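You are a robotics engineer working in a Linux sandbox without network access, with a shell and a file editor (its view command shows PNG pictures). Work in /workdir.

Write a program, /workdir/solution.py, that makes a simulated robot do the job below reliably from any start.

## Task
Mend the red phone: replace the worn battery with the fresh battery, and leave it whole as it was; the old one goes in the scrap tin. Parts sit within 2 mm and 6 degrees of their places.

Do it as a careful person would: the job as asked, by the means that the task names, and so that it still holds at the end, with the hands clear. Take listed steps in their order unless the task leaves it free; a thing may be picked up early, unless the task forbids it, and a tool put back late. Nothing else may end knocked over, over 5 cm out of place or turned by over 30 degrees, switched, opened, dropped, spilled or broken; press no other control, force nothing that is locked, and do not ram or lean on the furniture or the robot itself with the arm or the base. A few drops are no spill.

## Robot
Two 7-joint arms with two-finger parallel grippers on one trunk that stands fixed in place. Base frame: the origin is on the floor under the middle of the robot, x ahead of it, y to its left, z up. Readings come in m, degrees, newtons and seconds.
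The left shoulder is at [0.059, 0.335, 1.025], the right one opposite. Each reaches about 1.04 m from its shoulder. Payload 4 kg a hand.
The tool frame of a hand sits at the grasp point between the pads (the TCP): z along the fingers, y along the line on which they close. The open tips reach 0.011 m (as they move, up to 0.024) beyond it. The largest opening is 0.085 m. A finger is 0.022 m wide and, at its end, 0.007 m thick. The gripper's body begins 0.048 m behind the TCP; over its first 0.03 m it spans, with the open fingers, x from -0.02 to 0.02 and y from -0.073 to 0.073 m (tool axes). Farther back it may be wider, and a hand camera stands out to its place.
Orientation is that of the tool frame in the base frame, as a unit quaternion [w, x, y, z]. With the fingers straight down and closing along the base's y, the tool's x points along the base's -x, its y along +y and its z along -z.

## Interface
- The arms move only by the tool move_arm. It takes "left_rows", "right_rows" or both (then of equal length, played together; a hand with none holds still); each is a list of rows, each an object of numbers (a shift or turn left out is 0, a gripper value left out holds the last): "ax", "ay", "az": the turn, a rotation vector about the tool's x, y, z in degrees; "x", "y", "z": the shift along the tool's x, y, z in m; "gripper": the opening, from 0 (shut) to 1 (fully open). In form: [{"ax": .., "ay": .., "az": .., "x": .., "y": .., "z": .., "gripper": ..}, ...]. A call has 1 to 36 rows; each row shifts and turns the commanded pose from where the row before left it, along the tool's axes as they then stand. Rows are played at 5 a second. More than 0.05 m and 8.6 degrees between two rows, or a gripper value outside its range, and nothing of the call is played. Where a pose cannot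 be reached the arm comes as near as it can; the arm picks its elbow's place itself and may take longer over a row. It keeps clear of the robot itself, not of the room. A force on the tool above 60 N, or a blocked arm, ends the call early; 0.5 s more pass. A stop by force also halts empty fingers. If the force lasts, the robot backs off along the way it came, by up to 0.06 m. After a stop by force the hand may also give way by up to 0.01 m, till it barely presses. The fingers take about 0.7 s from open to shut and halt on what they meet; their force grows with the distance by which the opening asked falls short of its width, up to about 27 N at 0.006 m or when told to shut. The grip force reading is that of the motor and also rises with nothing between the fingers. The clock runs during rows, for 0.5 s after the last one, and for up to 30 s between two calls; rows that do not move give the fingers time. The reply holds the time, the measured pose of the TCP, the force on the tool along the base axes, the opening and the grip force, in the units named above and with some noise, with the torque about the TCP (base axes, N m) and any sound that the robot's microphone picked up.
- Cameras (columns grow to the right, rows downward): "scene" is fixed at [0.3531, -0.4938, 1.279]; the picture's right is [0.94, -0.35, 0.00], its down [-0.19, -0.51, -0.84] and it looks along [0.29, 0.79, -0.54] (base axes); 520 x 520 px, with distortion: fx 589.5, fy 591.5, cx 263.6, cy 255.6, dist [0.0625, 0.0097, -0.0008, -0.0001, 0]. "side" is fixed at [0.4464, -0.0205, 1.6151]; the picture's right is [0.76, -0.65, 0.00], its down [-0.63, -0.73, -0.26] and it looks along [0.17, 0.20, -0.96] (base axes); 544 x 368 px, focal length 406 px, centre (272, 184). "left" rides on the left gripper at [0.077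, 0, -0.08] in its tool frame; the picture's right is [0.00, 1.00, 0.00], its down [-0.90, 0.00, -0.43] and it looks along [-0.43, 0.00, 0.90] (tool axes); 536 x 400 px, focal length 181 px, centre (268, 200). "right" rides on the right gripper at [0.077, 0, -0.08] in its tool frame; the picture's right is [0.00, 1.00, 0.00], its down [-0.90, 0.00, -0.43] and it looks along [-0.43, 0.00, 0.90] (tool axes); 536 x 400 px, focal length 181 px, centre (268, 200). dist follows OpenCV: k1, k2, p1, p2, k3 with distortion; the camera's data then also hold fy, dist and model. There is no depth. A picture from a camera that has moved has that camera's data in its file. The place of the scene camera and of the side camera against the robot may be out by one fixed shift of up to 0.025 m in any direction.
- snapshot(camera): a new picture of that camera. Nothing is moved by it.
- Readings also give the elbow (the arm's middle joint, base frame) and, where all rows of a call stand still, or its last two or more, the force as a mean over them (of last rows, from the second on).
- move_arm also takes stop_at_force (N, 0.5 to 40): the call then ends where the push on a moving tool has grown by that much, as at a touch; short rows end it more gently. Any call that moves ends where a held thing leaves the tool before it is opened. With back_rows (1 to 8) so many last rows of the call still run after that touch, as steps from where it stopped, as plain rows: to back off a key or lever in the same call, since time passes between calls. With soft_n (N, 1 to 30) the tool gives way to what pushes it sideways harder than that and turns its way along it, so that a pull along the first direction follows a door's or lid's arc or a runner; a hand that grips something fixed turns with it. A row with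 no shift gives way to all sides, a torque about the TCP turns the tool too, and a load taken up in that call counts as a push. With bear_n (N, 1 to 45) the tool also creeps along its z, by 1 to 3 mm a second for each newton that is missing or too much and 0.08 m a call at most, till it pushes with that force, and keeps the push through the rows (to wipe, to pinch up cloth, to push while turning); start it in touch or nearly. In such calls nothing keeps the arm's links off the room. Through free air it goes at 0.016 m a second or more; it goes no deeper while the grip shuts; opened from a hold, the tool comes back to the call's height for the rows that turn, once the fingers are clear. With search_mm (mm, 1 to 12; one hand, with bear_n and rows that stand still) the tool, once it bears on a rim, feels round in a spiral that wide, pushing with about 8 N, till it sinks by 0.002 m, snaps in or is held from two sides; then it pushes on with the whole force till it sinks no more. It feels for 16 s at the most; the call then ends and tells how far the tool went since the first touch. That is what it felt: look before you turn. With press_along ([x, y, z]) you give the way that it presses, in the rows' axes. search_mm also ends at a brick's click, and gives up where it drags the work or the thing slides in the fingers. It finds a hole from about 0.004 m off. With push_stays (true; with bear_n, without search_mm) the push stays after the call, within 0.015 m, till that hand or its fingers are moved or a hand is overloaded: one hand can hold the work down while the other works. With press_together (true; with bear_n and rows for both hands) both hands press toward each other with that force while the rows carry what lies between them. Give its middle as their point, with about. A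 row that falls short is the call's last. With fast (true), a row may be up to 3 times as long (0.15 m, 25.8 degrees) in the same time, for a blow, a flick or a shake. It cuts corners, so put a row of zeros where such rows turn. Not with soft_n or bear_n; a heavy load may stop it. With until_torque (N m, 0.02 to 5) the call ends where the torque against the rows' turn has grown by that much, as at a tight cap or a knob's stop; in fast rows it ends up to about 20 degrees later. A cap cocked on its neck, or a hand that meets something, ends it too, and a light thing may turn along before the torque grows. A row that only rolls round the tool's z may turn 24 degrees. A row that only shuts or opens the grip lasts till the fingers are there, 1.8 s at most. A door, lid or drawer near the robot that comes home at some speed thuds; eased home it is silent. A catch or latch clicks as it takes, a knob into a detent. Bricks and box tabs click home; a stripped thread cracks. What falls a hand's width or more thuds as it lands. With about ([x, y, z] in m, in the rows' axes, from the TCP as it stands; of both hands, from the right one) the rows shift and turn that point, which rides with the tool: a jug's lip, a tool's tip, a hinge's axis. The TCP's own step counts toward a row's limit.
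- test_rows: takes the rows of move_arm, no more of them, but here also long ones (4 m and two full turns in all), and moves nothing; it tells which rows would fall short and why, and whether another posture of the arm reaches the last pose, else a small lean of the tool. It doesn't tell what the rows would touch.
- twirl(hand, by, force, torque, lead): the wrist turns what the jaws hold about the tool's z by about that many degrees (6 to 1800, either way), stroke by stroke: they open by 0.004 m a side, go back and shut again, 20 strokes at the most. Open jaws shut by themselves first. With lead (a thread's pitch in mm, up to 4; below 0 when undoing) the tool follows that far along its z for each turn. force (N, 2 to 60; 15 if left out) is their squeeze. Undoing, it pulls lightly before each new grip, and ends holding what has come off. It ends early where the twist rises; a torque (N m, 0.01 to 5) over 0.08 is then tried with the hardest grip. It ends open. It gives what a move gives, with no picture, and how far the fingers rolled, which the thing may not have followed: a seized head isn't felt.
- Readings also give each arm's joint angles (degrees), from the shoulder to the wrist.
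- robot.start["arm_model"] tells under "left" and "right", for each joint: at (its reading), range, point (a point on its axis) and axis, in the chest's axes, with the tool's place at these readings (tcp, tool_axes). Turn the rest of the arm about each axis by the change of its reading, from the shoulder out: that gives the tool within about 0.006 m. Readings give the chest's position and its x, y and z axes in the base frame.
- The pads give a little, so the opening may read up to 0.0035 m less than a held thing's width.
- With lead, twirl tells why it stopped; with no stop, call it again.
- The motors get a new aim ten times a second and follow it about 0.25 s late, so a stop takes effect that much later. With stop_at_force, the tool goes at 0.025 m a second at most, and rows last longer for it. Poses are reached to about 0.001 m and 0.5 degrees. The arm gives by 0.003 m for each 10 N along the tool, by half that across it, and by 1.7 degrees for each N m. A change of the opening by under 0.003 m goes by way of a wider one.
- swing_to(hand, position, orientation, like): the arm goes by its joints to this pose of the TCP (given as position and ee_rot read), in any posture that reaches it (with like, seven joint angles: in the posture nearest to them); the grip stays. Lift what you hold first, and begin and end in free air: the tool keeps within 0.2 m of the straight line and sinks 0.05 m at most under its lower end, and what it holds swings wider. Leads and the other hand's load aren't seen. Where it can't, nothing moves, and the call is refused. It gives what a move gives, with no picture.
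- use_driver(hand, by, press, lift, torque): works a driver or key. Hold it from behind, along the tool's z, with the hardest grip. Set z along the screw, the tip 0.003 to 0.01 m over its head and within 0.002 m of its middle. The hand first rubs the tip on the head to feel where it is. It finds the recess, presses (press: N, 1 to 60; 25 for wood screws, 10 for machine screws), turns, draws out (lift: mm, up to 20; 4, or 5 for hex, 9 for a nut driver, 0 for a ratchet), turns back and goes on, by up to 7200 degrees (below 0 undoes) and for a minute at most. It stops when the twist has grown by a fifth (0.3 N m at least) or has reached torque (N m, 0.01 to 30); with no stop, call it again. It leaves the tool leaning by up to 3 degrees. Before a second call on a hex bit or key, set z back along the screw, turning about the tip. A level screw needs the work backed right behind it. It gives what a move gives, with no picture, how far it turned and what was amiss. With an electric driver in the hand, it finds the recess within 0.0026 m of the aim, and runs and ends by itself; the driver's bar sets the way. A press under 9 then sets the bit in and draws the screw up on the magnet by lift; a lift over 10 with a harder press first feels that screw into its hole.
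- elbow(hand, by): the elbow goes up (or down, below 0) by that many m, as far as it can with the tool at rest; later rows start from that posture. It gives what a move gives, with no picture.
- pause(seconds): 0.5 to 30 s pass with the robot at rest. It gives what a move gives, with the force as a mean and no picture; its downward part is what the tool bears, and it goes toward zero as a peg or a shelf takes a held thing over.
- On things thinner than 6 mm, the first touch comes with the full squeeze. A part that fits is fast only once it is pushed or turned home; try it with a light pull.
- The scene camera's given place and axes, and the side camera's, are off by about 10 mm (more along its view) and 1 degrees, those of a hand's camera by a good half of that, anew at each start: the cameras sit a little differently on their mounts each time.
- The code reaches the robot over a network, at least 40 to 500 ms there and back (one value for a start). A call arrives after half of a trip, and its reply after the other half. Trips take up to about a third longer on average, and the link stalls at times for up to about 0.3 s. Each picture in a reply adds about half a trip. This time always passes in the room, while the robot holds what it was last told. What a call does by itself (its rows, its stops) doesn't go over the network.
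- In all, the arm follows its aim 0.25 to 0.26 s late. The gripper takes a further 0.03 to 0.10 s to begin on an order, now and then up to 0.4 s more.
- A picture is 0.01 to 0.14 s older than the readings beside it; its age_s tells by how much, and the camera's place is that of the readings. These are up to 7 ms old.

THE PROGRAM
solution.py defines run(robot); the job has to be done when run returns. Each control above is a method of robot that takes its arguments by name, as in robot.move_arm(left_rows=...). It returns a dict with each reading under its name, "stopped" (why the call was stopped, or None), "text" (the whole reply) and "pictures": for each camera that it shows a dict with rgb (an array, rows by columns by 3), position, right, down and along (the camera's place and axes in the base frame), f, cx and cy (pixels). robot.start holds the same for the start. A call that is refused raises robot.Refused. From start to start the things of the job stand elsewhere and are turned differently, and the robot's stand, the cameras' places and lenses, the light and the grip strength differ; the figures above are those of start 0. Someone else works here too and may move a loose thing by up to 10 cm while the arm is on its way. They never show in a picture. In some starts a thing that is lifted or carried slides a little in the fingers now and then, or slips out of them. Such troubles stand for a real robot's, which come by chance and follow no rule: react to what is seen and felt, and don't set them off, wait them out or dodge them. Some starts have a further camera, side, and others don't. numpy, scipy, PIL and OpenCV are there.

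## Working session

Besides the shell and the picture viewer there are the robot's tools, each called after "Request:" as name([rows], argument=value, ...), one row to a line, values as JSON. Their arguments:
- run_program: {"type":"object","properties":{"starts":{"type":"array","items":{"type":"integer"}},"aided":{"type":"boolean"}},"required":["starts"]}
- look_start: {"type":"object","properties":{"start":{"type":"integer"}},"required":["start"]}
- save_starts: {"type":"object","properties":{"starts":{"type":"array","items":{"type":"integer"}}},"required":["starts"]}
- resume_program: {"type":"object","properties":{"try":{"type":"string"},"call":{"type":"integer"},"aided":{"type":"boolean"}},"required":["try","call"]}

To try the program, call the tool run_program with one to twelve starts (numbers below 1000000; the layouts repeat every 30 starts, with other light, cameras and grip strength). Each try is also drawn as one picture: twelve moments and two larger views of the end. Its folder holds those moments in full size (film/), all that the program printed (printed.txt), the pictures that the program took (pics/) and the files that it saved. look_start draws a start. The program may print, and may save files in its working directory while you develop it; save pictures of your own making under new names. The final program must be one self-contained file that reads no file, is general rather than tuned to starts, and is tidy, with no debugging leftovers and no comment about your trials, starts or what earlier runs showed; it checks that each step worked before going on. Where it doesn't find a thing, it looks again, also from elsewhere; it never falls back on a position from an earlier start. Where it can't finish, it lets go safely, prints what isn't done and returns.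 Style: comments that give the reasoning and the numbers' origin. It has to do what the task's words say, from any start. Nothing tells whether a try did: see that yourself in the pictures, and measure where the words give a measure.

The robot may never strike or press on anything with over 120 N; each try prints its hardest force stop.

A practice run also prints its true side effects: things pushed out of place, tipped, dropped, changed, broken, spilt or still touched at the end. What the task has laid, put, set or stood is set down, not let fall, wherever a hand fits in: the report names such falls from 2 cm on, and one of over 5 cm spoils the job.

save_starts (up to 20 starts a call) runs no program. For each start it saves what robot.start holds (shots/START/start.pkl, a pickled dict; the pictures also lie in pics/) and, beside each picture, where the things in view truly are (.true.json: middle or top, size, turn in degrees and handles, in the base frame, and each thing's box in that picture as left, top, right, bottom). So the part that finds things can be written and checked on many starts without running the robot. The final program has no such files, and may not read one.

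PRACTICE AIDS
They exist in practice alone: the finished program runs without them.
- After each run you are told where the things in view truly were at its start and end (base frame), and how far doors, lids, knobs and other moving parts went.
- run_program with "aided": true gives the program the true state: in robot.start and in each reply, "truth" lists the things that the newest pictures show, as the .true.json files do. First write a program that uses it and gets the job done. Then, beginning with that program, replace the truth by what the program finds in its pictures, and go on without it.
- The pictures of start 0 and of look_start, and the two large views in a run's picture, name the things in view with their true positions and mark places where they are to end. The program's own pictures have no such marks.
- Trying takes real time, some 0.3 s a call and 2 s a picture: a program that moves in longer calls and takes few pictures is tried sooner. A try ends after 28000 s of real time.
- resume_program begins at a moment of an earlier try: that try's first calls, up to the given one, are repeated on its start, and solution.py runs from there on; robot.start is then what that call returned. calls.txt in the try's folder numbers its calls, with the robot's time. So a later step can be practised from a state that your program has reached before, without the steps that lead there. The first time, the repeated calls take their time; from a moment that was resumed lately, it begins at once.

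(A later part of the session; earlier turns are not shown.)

```bash
cd /workdir/dev; cat p_parts.py p_arm.py
```

```text
# -------------------------------------------------------------------------------------------------
# The things of the job. Sizes and prints are in mm, as measured on the parts.
# -------------------------------------------------------------------------------------------------

class Part:
    """A part of the phone.

    `seat` is the place of its top face from that of the shell when the phone is whole. `bite` is
    how far down its sides the fingertips go. A part that can land face down has a `back`.
    """

    def __init__(self, name, size, seat, bite, front, back=None):
        self.name, self.front, self.back = name, front, back
        self.length, self.width, self.thickness = np.array(size) * MM
        self.seat, self.bite = frame(np.array(seat) * MM), bite * MM

    @property
    def half_size(self):
        return np.array([self.length, self.width]) / 2

    def grips(self, pose):
        """The ways to hold it, the best first: a frame on it with y as the closing line, and the span."""
        grips = []
        for share in (0, 0.2, -0.2, 0.35, -0.35):
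            grips.append((frame((share * self.length, 0, 0)), self.width))
            if self.length < 70 * MM:
                grips.append((spin(90) @ frame((share * self.width, 0, 0)), self.length))
        # The hand must roll as the closing line slopes, and beyond 36 degrees its body nears the bench.
        return [(where, span) for least, most in ((0, 15), (15, 36))
                for where, span in grips if least <= roll_of(pose @ where) < most]

    def corners(self, pose, margin):
        x, y = self.length / 2 + margin, self.width / 2 + margin
        return carry_points(pose, [(a, b, c) for a in (-x, x) for b in (-y, y) for c in (0, -self.thickness)])

    def settled(self, pose):
        """A measured pose, made level where its tilt is within the scatter (2 degrees, or 2 mm)."""
        flat = tilt_of(pose) < 2.5 or np.ptp(self.corners(pose, 0)[::2, 2]) < 2 * MM
        return levelled(pose) if flat else pose


def battery(name, wrapper, wrapper_colour, label, label_colour, marks=()):
    """Both batteries carry a label, a bar code and, at their top end, a dark strip with contacts."""
    outline = (-30, 30), (-22.5, 22.5), wrapper
    patches = [outline, ((-27, 21.3), (-19.1, 19.1), label), ((23.7, 29), (-21, 21), (38, 33, 28)),
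               ((23.7, 28.5), (-19, -3), (110, 80, 40)), ((-25.3, -17.2), (-2.2, 16.8), (150, 140, 125)), *marks]
    return Part(name, size=(60, 45, 4.5), seat=(-7, 0, -2.7), bite=4.2,
                front=Face(Look(patches, cell=1.5, enough=0.69), rectangle(*patches[1][:2], label_colour)),
                back=Face(Look([outline], cell=2, margin=6, enough=0.72, cap=0.5),
                          rectangle(*outline[:2], wrapper_colour, walls=(4.5, 4.5)), period=180))


WORN = battery("worn battery", wrapper=(150, 112, 25), wrapper_colour=(1, 0.5, -2), label=(145, 125, 90),
               label_colour=(0, 0, 1), marks=[((-13, 3), (-16, 0), (95, 72, 40))])
FRESH = battery("fresh battery", wrapper=(40, 65, 105), wrapper_colour=(-1, 0, 1), label=(112, 132, 146),
                label_colour=(1, 0.5, 0))

# The strap is a thin beige plate with two dark ribs, on a leg at each end. Its ends lie in the
# fingers' shade, which takes 0.2 mm off. The ribs' short ends count fourfold: they are always sharp.
PLATE = (-9, 9), (-26.5, 26.5), (135, 115, 89)
BEIGENESS = (1.5, 0, -1)
STRAP = Part(
    "strap", size=(18, 53, 5.5), seat=(-7, 0, -1.4), bite=4.8,
    front=Face(
        Look([PLATE] + [((x - 0.7, x + 0.7), (-19, 19), (65, 52, 38)) for x in (-4, 4)], cell=1, margin=-2),
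        rectangle((-9, 9), (-26.3, 26.3), BEIGENESS, walls=(5.5, 0.8))
        + [Edge((x, -17), (x, 17), (1, 1, 0), line=True) for x in (-4, 4)]
        + [Edge((x - 0.8 * end, 19 * end), (x + 0.8 * end, 19 * end), (1, 1, 0))
           for x in (-4, 4) for end in (-1, 1)] * 4, period=180),
    back=Face(
        Look([PLATE] + [((-9, 9), (y - 2, y + 2), (95, 80, 62)) for y in (-22.5, 22.5)],
             cell=1.2, margin=3.6, enough=0.55, depth=4.7, cap=0.08),
        [Edge((9 * side, -20 * side), (9 * side, 20 * side), BEIGENESS, z=-4.7, wall=0.8) for side in (-1, 1)]
        + rectangle(*PLATE[:2], BEIGENESS, walls=(5.5, 0))[::2] * 2, period=180))

# The shell is red with a black camera island. The phone's body is as wide, so the tips stay 1.5 mm
# above it. Beside the jig's orange clamp the sides are left out and the end needs another colour.
REDNESS = np.array([1, -1.1, 0])
SHELL = Part(
    "back shell", size=(130, 58, 7.5), seat=(0, 0, 0), bite=6,
    front=Face(
        Look([((-65, 65), (-29, 29), (110, 30, 22)), ((29, 62), (9.7, 26), (45, 40, 34))],
             cell=2.5, margin=8, enough=0.48),
        [Edge((-60, -28.8), (38, -28.8), REDNESS, z=-0.5, wall=7),
         Edge((38, 28.8), (-60, 28.8), REDNESS, z=-0.5, wall=7),
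         Edge((-64.7, 24), (-64.7, -24), REDNESS, z=-0.5, wall=7),
         Edge((64.8, -24), (64.8, 6), (1, -2.5, 1), z=-0.5, wall=7),
         Edge((29.3, 23), (29.3, 13), -REDNESS, z=1, wall=1),
         Edge((33, 9.7), (58, 9.7), -REDNESS, z=1, wall=1)]))

# Heights above the bench: the closed phone in its jig, the fresh battery on its mat, the floor of
# the tin and the middle of the tin's label. The tin's rim, at 30 mm, is the highest obstacle.
PHONE_TOP, FRESH_TOP, TIN_FLOOR, LABEL_MIDDLE = 31 * MM, 16.5 * MM, 4 * MM, 17 * MM
TIN_HALF_SIZE = np.array([62.5, 52.5]) * MM


def find_tin(view, centre, radius, bench):
    """The tin's pose on its floor, or None. Bare metal hardly shows, so it goes by the label.

    That is yellow, 84 x 21 mm, and upright on the wall toward the robot.
    """
    centre = np.array([*centre[:2], bench + LABEL_MIDDLE])
    ray = centre - view.eye[:3, 3]
    half_depth = np.clip(10.5 * np.hypot(*ray[:2]) / -ray[2], 4, 12)
    look = Look([((-half_depth, half_depth), (-42, 42), (135, 105, 25))], cell=2, margin=8)
    for score, label in look.candidates(view, centre, radius, [spin(angle) for angle in range(-90, 90, 4)], count=1):
        # A label that is partly hidden would match in the wrong place.
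        if score > 0.6 and view.plan(label, (half_depth * MM, 46 * MM), look.cell)[1].mean() > 0.95:
            if (label[:3, 3] - view.eye[:3, 3]) @ label[:3, 0] < 0:
                label = label @ level((0, 0, 0), 180)
            return label @ frame((TIN_HALF_SIZE[0], 0, TIN_FLOOR - LABEL_MIDDLE))
    return None


class FreeBench:
    """A map of the bare bench round the phone, for laying a part aside.

    The part's own `corners` are given: what lies under or behind it is taken from an earlier map.
    """

    HALF_SIZE, CELL = (0.24, 0.24), 2 * MM

    def __init__(self, views, origin, corners, earlier):
        self.origin, self.points = origin, grid(self.HALF_SIZE, self.CELL)
        plain, taken = np.zeros((2, *self.points.shape[:2]), bool)
        for view in views:
            rgb, seen = view.plan(origin, self.HALF_SIZE, self.CELL)
            seen &= ~self.behind(view, corners)
            look = cv2.GaussianBlur(features(rgb), (0, 0), 1)
            # Most of what lies beside and before the jig is bench; its shading changes slowly.
            usual = np.median(look[seen & (np.abs(self.points[..., 0] + 0.06) < 0.12)], axis=0)
            slope = np.linalg.norm(np.gradient(look, axis=(0, 1)), axis=(0, 3))
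            bare = np.all(np.abs(look - usual) < (0.1, 0.15, 0.45), axis=-1) & (slope < 0.05)
            plain |= seen & bare
            taken |= seen & ~bare
        if earlier is not None:
            plain |= earlier.bare
        self.bare = cv2.medianBlur(np.uint8(plain & ~taken), 3) > 0
        self.free = self.bare.copy()

    def cells(self, points):
        """The (column, row) of the map under each point."""
        return (carry_points(inverse(self.origin), points)[..., :2] + self.HALF_SIZE)[..., ::-1] / self.CELL

    def behind(self, view, corners):
        """The cells that a box hides in a view, or shades from above."""
        rays = corners - view.eye[:3, 3]
        cast = corners + rays * (self.origin[2, 3] - corners[:, 2:]) / rays[:, 2:]
        outline = cv2.convexHull(np.int32(self.cells(np.r_[corners, cast]).round()))
        return cv2.fillConvexPoly(np.zeros(self.points.shape[:2], np.uint8), outline, 1) > 0

    def under(self, pose, half_size):
        inside = carry_points(inverse(levelled(pose)) @ self.origin, self.points)[..., :2]
        return np.all(np.abs(inside) < half_size, axis=-1)

    def way_out(self, part, pose):
        """The shift of 25 mm that brings the most bare bench under and beside a part."""
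        outline = carry_points(pose, grid(part.half_size, self.CELL))
        room = cv2.GaussianBlur(np.float32(self.free), (0, 0), 10 * MM / self.CELL)
        shifts = [25 * MM * spin(angle)[:3, 0] for angle in range(0, 360, 15)]
        return max(shifts, key=lambda shift: View.sample(room, self.cells(outline + shift)).mean())

    def spot(self, part, yaws):
        """The resting pose nearest the phone with room for the part and the open fingers, or None."""
        room = cv2.distanceTransform(np.uint8(np.pad(self.free, 1)), cv2.DIST_L2, 5)[1:-1, 1:-1] * self.CELL
        x, y = np.abs(grid((0.08, 0.08), self.CELL)[..., :2]).transpose(2, 0, 1)
        half_length, half_width, finger = *part.half_size, 11 * MM
        footprint = np.uint8(((x < half_length) & (y < half_width)) | ((x < finger) & (y < half_width + finger)))
        # Behind the phone leans the leaflet, and far to the left the elbow would near the door.
        allowed = (self.points[..., 0] < 35 * MM) & (np.abs(self.points[..., 1]) < 0.15)
        best = None
        for yaw in yaws:
            clearance = cv2.erode(room, footprint.T.copy() if yaw else footprint, borderValue=0)
            worth = np.minimum(clearance, 12 * MM) - 0.05 * np.linalg.norm(self.points, axis=-1)
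            worth[~allowed | (clearance == 0)] = -np.inf
            cell = np.unravel_index(np.argmax(worth), worth.shape)
            if np.isfinite(worth[cell]) and (best is None or worth[cell] > best[0]):
                best = worth[cell], self.origin @ level(self.points[cell] + [0, 0, part.thickness], yaw)


# -------------------------------------------------------------------------------------------------
# Moving
# -------------------------------------------------------------------------------------------------

OPEN = 85 * MM
LEFT_SHOULDER = np.array([0.059, 0.335, 1.025])
# From the arm model: the wrist lies 0.31 m behind the TCP, and the straight arm spans 0.734 m.
WRIST, ARM_SPAN = (0, 0, -0.3095), 0.72


def pointing_down(position, yaw=0.0, pitch=0.0):
    """A tool pose with the fingers down; a pitch tips them forward, away from the camera."""
    return level(position, yaw) @ frame(turn=(0, 180 - pitch, 0))


def least_yaw(position):
    """The yaw of the left tool at which its last joint (175 degrees) runs out at this place."""
    ahead, left = np.asarray(position)[:2] - LEFT_SHOULDER[:2]
    return 5 + np.degrees(np.arctan2(left, ahead))


def least_pitch(*poses, wanted=0):
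    """The pitch about the closing line, as near as can be to the one wanted, with all these poses in reach."""
    def stretch(pitch):
        wrists = [carry_points(pose @ frame(turn=(0, -pitch, 0)), WRIST) for pose in poses]
        return max(ARM_SPAN, *np.linalg.norm(wrists - LEFT_SHOULDER, axis=1))

    return min(sorted(range(-30, 31), key=lambda pitch: abs(pitch - wanted)), key=stretch)


def rows_between(start, goal, step):
    """The rows for a straight move, with at most 8 degrees of turn in each."""
    shift, spin = goal[:3, 3] - start[:3, 3], yaw_of(goal) - yaw_of(start)
    tip = turn_of(goal @ inverse(level((0, 0, 0), spin) @ start))
    count = int(max(np.linalg.norm(shift) / step, (abs(spin) + np.linalg.norm(tip)) / 8)) + 1
    rows, before = [], start
    for share in np.arange(1, count + 1) / count:
        pose = frame(turn=tip * share) @ level((0, 0, 0), spin * share) @ start
        pose[:3, 3] = start[:3, 3] + shift * share
        change, before = inverse(before) @ pose, pose
        rows.append(dict(zip(("x", "y", "z", "ax", "ay", "az"), map(float, [*change[:3, 3], *turn_of(change)]))))
    return rows


class Arm:
    """One arm. Rows are steps from the commanded pose, which isn't told, so `aim` keeps track of it."""

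    # The arm follows 0.25 s late; after these rows it is at rest, and the force is read as a mean.
    REST = [{"x": 0.0}] * 3

    def __init__(self, robot, hand):
        self.robot, self.hand = robot, hand
        self.latched = False
        self.read(robot.start)
        self.aim = self.pose
        self.camera = Camera(robot.start["pictures"][hand], self.pose)

    def listen(self, reply):
        """A part snaps as it goes home and pops as it comes loose; the last of these sounds tells."""
        for line in reply["text"].splitlines():
            if line.startswith("heard") and ("snap" in line or "pop" in line):
                self.latched = line.rfind("snap") > line.rfind("pop")

    def read(self, reply):
        w, x, y, z = reply[f"{self.hand}_ee_rot"]
        turn = Rotation.from_quat([x, y, z, w]).as_rotvec(degrees=True)
        self.pose = frame(reply[f"{self.hand}_position"], turn)
        self.gap = reply[f"{self.hand}_finger_gap"]
        self.push = reply[f"{self.hand}_ft_force"][2]
        self.listen(reply)

    @property
    def tip_height(self):
        """Of the lowest corner of the fingertips, which are 22 mm wide and 7 mm thick."""
        x, y = 11 * MM, self.gap / 2 + 7 * MM
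        return carry_points(self.pose, [(a, b, tip_reach(self.gap)) for a in (-x, x) for b in (-y, y)])[:, 2].min()

    def play(self, rows, **options):
        """Tells whether the rows were stopped."""
        for first in range(0, len(rows), 36):
            reply = self.robot.move_arm(**{f"{self.hand}_rows": rows[first:first + 36]}, **options)
            self.read(reply)
            if reply["stopped"]:
                return True
        return False

    def move(self, goal, step=30 * MM, gap=None, stop_at=None, in_touch=False):
        """Goes straight to a pose, after setting the opening. Tells whether it was stopped."""
        rows = [] if gap is None else [{"gripper": gap / OPEN}]
        options = {} if stop_at is None else {"stop_at_force": stop_at}
        stopped = self.play(rows + rows_between(self.aim, goal, step) + self.REST, **options)
        error = inverse(goal) @ self.pose
        if stopped or np.linalg.norm(error[:3, 3]) > 5 * MM:
            self.aim = self.pose
        elif in_touch:
            self.aim = goal
        else:
            # Each move ends about 0.5 mm off by chance, so one reading is only partly believed.
            self.aim = goal @ frame(0.35 * error[:3, 3], 0.35 * turn_of(error))
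        return stopped

    def move_to_height(self, height, **options):
        return self.move(raised(self.aim, height - self.aim[2, 3]), **options)

    def feel_down(self, depth):
        """Goes down slowly and stops at a light touch. Tells whether it touched."""
        return self.move(raised(self.aim, -depth), step=1.5 * MM, stop_at=3)

    def press(self):
        """Pushes 1.5 mm deeper, which the arm's give turns into about 4 N more."""
        self.move(raised(self.aim, -1.5 * MM), step=0.5 * MM, in_touch=True)

    def draw(self, shift):
        """Moves sideways, slowly, and keeps a light push on what lies under the fingertips."""
        self.play(rows_between(self.aim, frame(shift) @ self.aim, 2 * MM), bear_n=3)
        self.aim = self.pose

    def set_gap(self, *gaps):
        self.play([{"gripper": float(gap / OPEN)} for gap in gaps] + self.REST)

    def swing(self, goal, like):
        x, y, z, w = Rotation.from_matrix(goal[:3, :3]).as_quat().tolist()
        self.read(self.robot.swing_to(hand=self.hand, position=goal[:3, 3].tolist(),
                                      orientation=[w, x, y, z], like=like))
        self.aim = self.pose

    def look(self):
        reply = self.robot.snapshot(camera=self.hand)
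        self.listen(reply)
        return View(self.camera, reply["pictures"][self.hand], self.pose, self.gap)
```

```bash
cd /workdir/dev; sed -n 1,270p p_job.py
```

```text
# -------------------------------------------------------------------------------------------------
# The job
# -------------------------------------------------------------------------------------------------

# A work bench's usual height. It only guides the first search; the true height is then felt.
USUAL_BENCH = 0.74
# Parts travel with their underside this far above the bench, 10 mm over the tin's rim. Should one
# slip, it falls too short a way to come to harm or to turn over.
TRAVEL_HEIGHT = 40 * MM
# The fingers open this much wider than a part, and are told to shut this much narrower. That gives
# the full squeeze, yet keeps them from snapping shut on a part that slips and flipping it.
FINGER_PLAY, SQUEEZE = 8 * MM, 8 * MM
# Two fingertips this far apart press on any of the parts without tipping it.
PRESSING_GAP = 20 * MM
TRIES = 8


class Repair:
    """The state of the work: where things were last seen, and what the left hand holds."""

    def __init__(self, robot):
        self.robot, self.arm = robot, Arm(robot, "left")
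        self.bench = USUAL_BENCH
        self.phone = self.tin = self.first_map = None
        self.last_seen, self.face = {}, {part: part.front for part in (SHELL, STRAP, WORN, FRESH)}
        self.held = self.in_hand = self.span = self.gripped_at = None

    # ---- Getting ready ----

    def get_ready(self):
        # The left arm reaches across the middle, so the right one waits before its own shoulder.
        Arm(self.robot, "right").move(pointing_down((0.40, -0.33, 1.05)))
        # With the elbow straight up the arm keeps clear of the door on its left.
        self.arm.swing(pointing_down((0.54, 0.22, 0.98)), like=[14, 35, 0, 75, 0, 70, 165])
        for x, y in ((0.56, 0.13), (0.56, -0.02), (0.54, 0.26), (0.64, 0.13)):
            self.arm.move(pointing_down((x, y, self.bench + 0.24), max(0, least_yaw((x, y))), 20), gap=OPEN)
            view = self.arm.look()
            shell = SHELL.front.find(view, frame((x + 0.12, y, self.bench + PHONE_TOP)), radius=0.25, turn=180)
            if shell is not None and self.measure_camera(view, shell):
                break
        else:
            raise Stuck("the red phone is not to be seen")
        self.last_seen = {part: self.phone @ part.seat for part in (SHELL, STRAP, WORN)}

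    def measure_camera(self, view, shell):
        """Measures the camera's mount and the phone's pose together. Tells whether they agree.

        Turning the hand shows where its axis lies in the picture, shifting it shows the camera's
        roll, and touching the shell tells the shell's height from the camera's.
        """
        arm = self.arm
        sightings = SHELL.front.sight([view], shell, 1.5)[0]
        self.phone = level((*shell[:2, 3], self.bench + PHONE_TOP), yaw_of(shell))
        far = [((0, 0, 110), 0), ((0, 0, 90), 70)]
        near = [((0, 0, 35), 0), ((0, 50, 60), 10), ((0, -50, 60), 0), ((-50, 0, 60), 80), ((10, 0, 45), 125)]
        for stations in (far, near):
            for offset, yaw in stations:
                view = self.look_from(carry_points(self.phone, np.array(offset) * MM), yaw)
                shell = SHELL.front.find(view, self.phone, radius=40 * MM, turn=12)
                if shell is not None:
                    sightings += SHELL.front.sight([view], shell, 1.5)[0]
                    self.fit_camera(sightings)
            if len(sightings) < len(stations) + 1:
                return False
            if stations is far:
                top = self.press_on(self.phone, uncertainty=25 * MM)
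                if top is None:
                    return False
                self.bench = top - PHONE_TOP
                self.fit_camera(sightings)
        return np.median(np.abs(misfit(sightings, self.phone))) < 0.6

    def fit_camera(self, sightings):
        camera = self.arm.camera
        # The mount is good to about 7 mm (more along the view) and 1 degree.
        spread = np.array([7, 7, 12, 1, 1, 1])

        def cost(values):
            camera.mount = camera.stated @ frame(values[:3] * MM, values[3:6])
            self.phone = level((*values[6:8] * MM, self.bench + PHONE_TOP), values[8])
            return np.r_[softened(misfit(sightings, self.phone), 1.0) / 2, values[:6] / spread]

        error = inverse(camera.stated) @ camera.mount
        start = np.r_[error[:3, 3] / MM, turn_of(error), self.phone[:2, 3] / MM, yaw_of(self.phone)]
        cost(least_squares(cost, start, method="lm").x)

    # ---- Looking ----

    def look_from(self, position, yaw, pitch=0):
        """Takes the open hand to a place at a safe height, and looks."""
        yaw = max(yaw, least_yaw(position) - 12)
        pitch += least_pitch(pointing_down(position, yaw, pitch))
        self.rise()
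        self.arm.move(pointing_down(position, yaw, pitch), gap=OPEN)
        return self.arm.look()

    def look_over(self, pose, yaw):
        """Looks from 50 mm above a part, with the tips above the tin's rim."""
        return self.look_from((*pose[:2, 3], max(pose[2, 3] + 50 * MM, self.bench + 60 * MM)), yaw)

    def survey(self):
        """Views of the bench from before the jig, slanted so that the tin's label shows."""
        for offset in ((-0.16, 0.12, 0.11), (-0.11, -0.06, 0.16)):
            yield self.look_from(self.phone[:3, 3] + offset, 0, pitch=20)

    def locate_tin(self, views):
        """Takes the tin's pose from these views or, failing that, from further ones."""
        further = (self.look_from(self.phone[:3, 3] + offset, yaw, pitch=20) for offset, yaw in (
            ((-0.22, 0.18, 0.08), 10), ((-0.22, 0.06, 0.08), 10), ((-0.16, 0.0, 0.1), 50), ((-0.2, -0.1, 0.1), 0)))
        for view in chain(views, further):
            tin = find_tin(view, self.phone[:3, 3] + (-0.09, 0.1, 0), 0.22, self.bench)
            if tin is not None:
                self.tin = tin
                return
        raise Stuck("the scrap tin is not to be seen")

    def map_bench(self, part, pose):
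        """Maps the bench as it would be without this part."""
        views = list(self.survey())
        self.locate_tin(views)
        bench = FreeBench(views, raised(self.phone, -PHONE_TOP), part.corners(pose, 12 * MM), self.first_map)
        self.first_map = self.first_map or bench
        for other, place in self.last_seen.items():
            if other is not part:
                bench.free &= ~bench.under(place, other.half_size)
        # The tin's floor looks like the bench, and the fingers grow thicker up to its rim.
        bench.free &= ~bench.under(self.tin, TIN_HALF_SIZE + 8 * MM)
        return bench

    def search(self, part):
        """Yields rough poses of a part: where it was last seen, then what views from higher up show."""
        if part in self.last_seen:
            yield self.last_seen[part]
        last = self.last_seen.get(part, self.phone)[:3, 3]
        for offset, height, yaw in (((0, 0), 100, 0), ((0, 0), 100, 90), ((0, 0), 100, 180),
                                    ((0, -90), 120, 0), ((0, 90), 120, 10), ((-90, 0), 120, 0),
                                    ((-90, -110), 120, 0), ((-90, 110), 120, 10), ((90, 0), 100, 0),
                                    ((0, -50), 90, 60), ((0, 50), 90, 60), ((-70, 0), 90, 60)):
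            # The hand stays before the leaflet and away from the door.
            around = np.clip(last[:2] + np.array(offset) * MM - self.phone[:2, 3], (-0.2, -0.2), (0.03, 0.2))
            view = self.look_from((*self.phone[:2, 3] + around, self.bench + height * MM), yaw)
            pose = self.face[part].find_anyhow(view, view.tool[:3, 3], 0.11, self.bench)
            if pose is not None:
                yield pose

    @staticmethod
    def grip_yaw(pose):
        """The tool's yaw for gripping across a part, out of the two that do."""
        least = least_yaw(pose[:3, 3]) - 14
        return (yaw_of(pose) - least) % 180 + least

    def measure(self, part, near):
        """Measures a part near a pose from several sides. None if it isn't there."""
        views, poses, pose = [], [], None
        # The second view is from about where the hand will grip; the third is from the left.
        first, second, last = (60, 0, 130) if self.grip_yaw(near) < 45 else (30, 90, 150)
        for count, (yaw, aside) in enumerate(((first, 0), (second, 0), (0, 70 * MM), (last, 0))):
            view = self.look_over(frame((0, aside, 0)) @ near, yaw)
            found = self.face[part].find(view, near, radius=30 * MM, turn=24)
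            if found is None:
                found = self.face[part].find_anyhow(view, near[:3, 3], 40 * MM, self.bench)
            if found is not None:
                views, poses = views + [view], poses + [found]
                pose = self.face[part].triangulate(views, poses) if len(views) > 1 else None
                near = found if pose is None else pose
            # Two views do for a level part, three for one that leans.
            if (count and not views) or (pose is not None and (tilt_of(pose) < 5 or len(views) > 2)):
                break
        if pose is None or pose[2, 3] < self.bench + part.thickness - 3 * MM:
            return None
        # In its seat, a part's height is better known than it can be seen.
        seat = self.phone @ part.seat
        if np.linalg.norm(pose[:3, 3] - seat[:3, 3]) < 2 * MM and tilt_of(pose) < 5:
            return level((*pose[:2, 3], seat[2, 3]), yaw_of(pose))
        return part.settled(pose)

    def locate(self, part):
        """The exact pose of a part, whichever face is up. The hand ends above it."""
        faces = [face for face in (part.front, part.back) if face is not None]
        for face in sorted(faces, key=lambda face: face is not self.face[part]):
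            self.face[part] = face
            for rough in self.search(part):
                pose = self.measure(part, rough)
                if pose is not None:
                    self.last_seen[part] = pose
                    return pose
        raise Stuck(f"the {part.name} is not to be seen")

    # ---- Handling ----

    def rise(self):
        """Goes straight up till the fingertips, and what they hold, can travel."""
        lowest = self.arm.tip_height
        if self.held:
            lowest = min(lowest, self.held.corners(self.arm.pose @ self.in_hand, 0)[:, 2].min())
        short = self.bench + TRAVEL_HEIGHT - lowest
        if short > 2 * MM:
            self.arm.move(raised(self.arm.aim, short), step=10 * MM)

    def approach(self, tool):
        """Takes the empty hand to above a pose, so high that even leaning fingers clear the tin."""
        self.rise()
        self.arm.move(raised(tool, max(0, self.bench + 80 * MM - tool[2, 3])))

    @staticmethod
    def tips_over(pose, height):
        """The tool's pose with the fingertips that high over the middle of a part."""
        above = pointing_down(pose[:3, 3] + (0, 0, tip_reach(PRESSING_GAP) + height), Repair.grip_yaw(pose))
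        return above @ frame(turn=(0, -least_pitch(above), 0))

    def press_on(self, pose, uncertainty=5 * MM):
        """Presses on the middle of a part with the fingertips. Gives the height felt, or None."""
        above = self.tips_over(pose, uncertainty)
        self.arm.move(raised(above, 15 * MM), gap=PRESSING_GAP)
        self.arm.move(above)
        height = None
        if self.arm.feel_down(2 * uncertainty + 2 * MM):
            self.arm.press()
            height = self.arm.tip_height
        self.arm.move(raised(above, 15 * MM), step=10 * MM)
        return height

    def check_grip(self):
        if self.arm.gap < self.span - 3 * MM:
            raise Mishap(f"the {self.held.name} slipped from the fingers")

    def measure_grip(self):
        """Sees how the part sits between the fingers, as it may have slid."""
        self.check_grip()
        part, view = self.held, self.arm.look()
        pose = self.face[part].fit([view], self.arm.pose @ self.in_hand)
        if pose is None:
            pose = self.face[part].find(view, self.arm.pose @ self.in_hand, radius=20 * MM, turn=0)
        if pose is None:
            raise Mishap(f"the {part.name} does not show between the fingers")
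        self.in_hand = inverse(self.arm.pose) @ part.settled(pose)

    def reach_round(self, part, pose, goal, span, bite):
        """Brings the fingers down on both sides of a part. Tells whether they found room."""
        arm = self.arm
        before = goal @ frame((0, 0, -12 * MM))
        self.approach(before)
        if arm.move(before, step=5 * MM, gap=span + FINGER_PLAY, stop_at=4):
            return False
        view = arm.look()
        still = self.face[part].fit([view], pose)
        if still is None or np.linalg.norm(view.pixels(still[:3, 3]) - view.pixels(pose[:3, 3])) > 5:
            raise Mishap(f"the {part.name} has moved")
        # The parts are thin, so the depth must be right to 0.5 mm: come down anew till it is.
        for _ in range(6):
            touched = arm.move(goal, step=2 * MM, stop_at=4) or arm.push > 3
            _, across, deeper = (inverse(goal) @ arm.pose)[:3, 3]
            if touched or (abs(across) < 1 * MM and -0.5 * MM < deeper < 0.8 * MM):
                break
            arm.move(goal @ frame((0, 0, -3 * MM)))
        # A third of the bite can be spared, and more where a rolled hand's lower finger meets the bench.
        return (inverse(goal) @ arm.pose)[2, 3] > -0.35 * bite - 3 * MM * roll_of(goal) / 60

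    def facing(self, place, hold):
        """A resting place, turned half round if the wrist couldn't lay the part there with this hold."""
        wound = not least_yaw(place[:3, 3]) - 14 < yaw_of(place @ hold) < 240
        return place @ spin(180) if wound else place

    def grip(self, part, pose, place, where, span, lean=0):
        """Tries a grip on a part that is to go to a place. Tells whether it holds."""
        arm, bite = self.arm, part.bite + self.face[part].look.depth / 2
        turned = wrapped(self.grip_yaw(pose @ where) - yaw_of(pose @ where))
        upright = where @ pointing_down((0, 0, tip_reach(span) - bite), turned)
```

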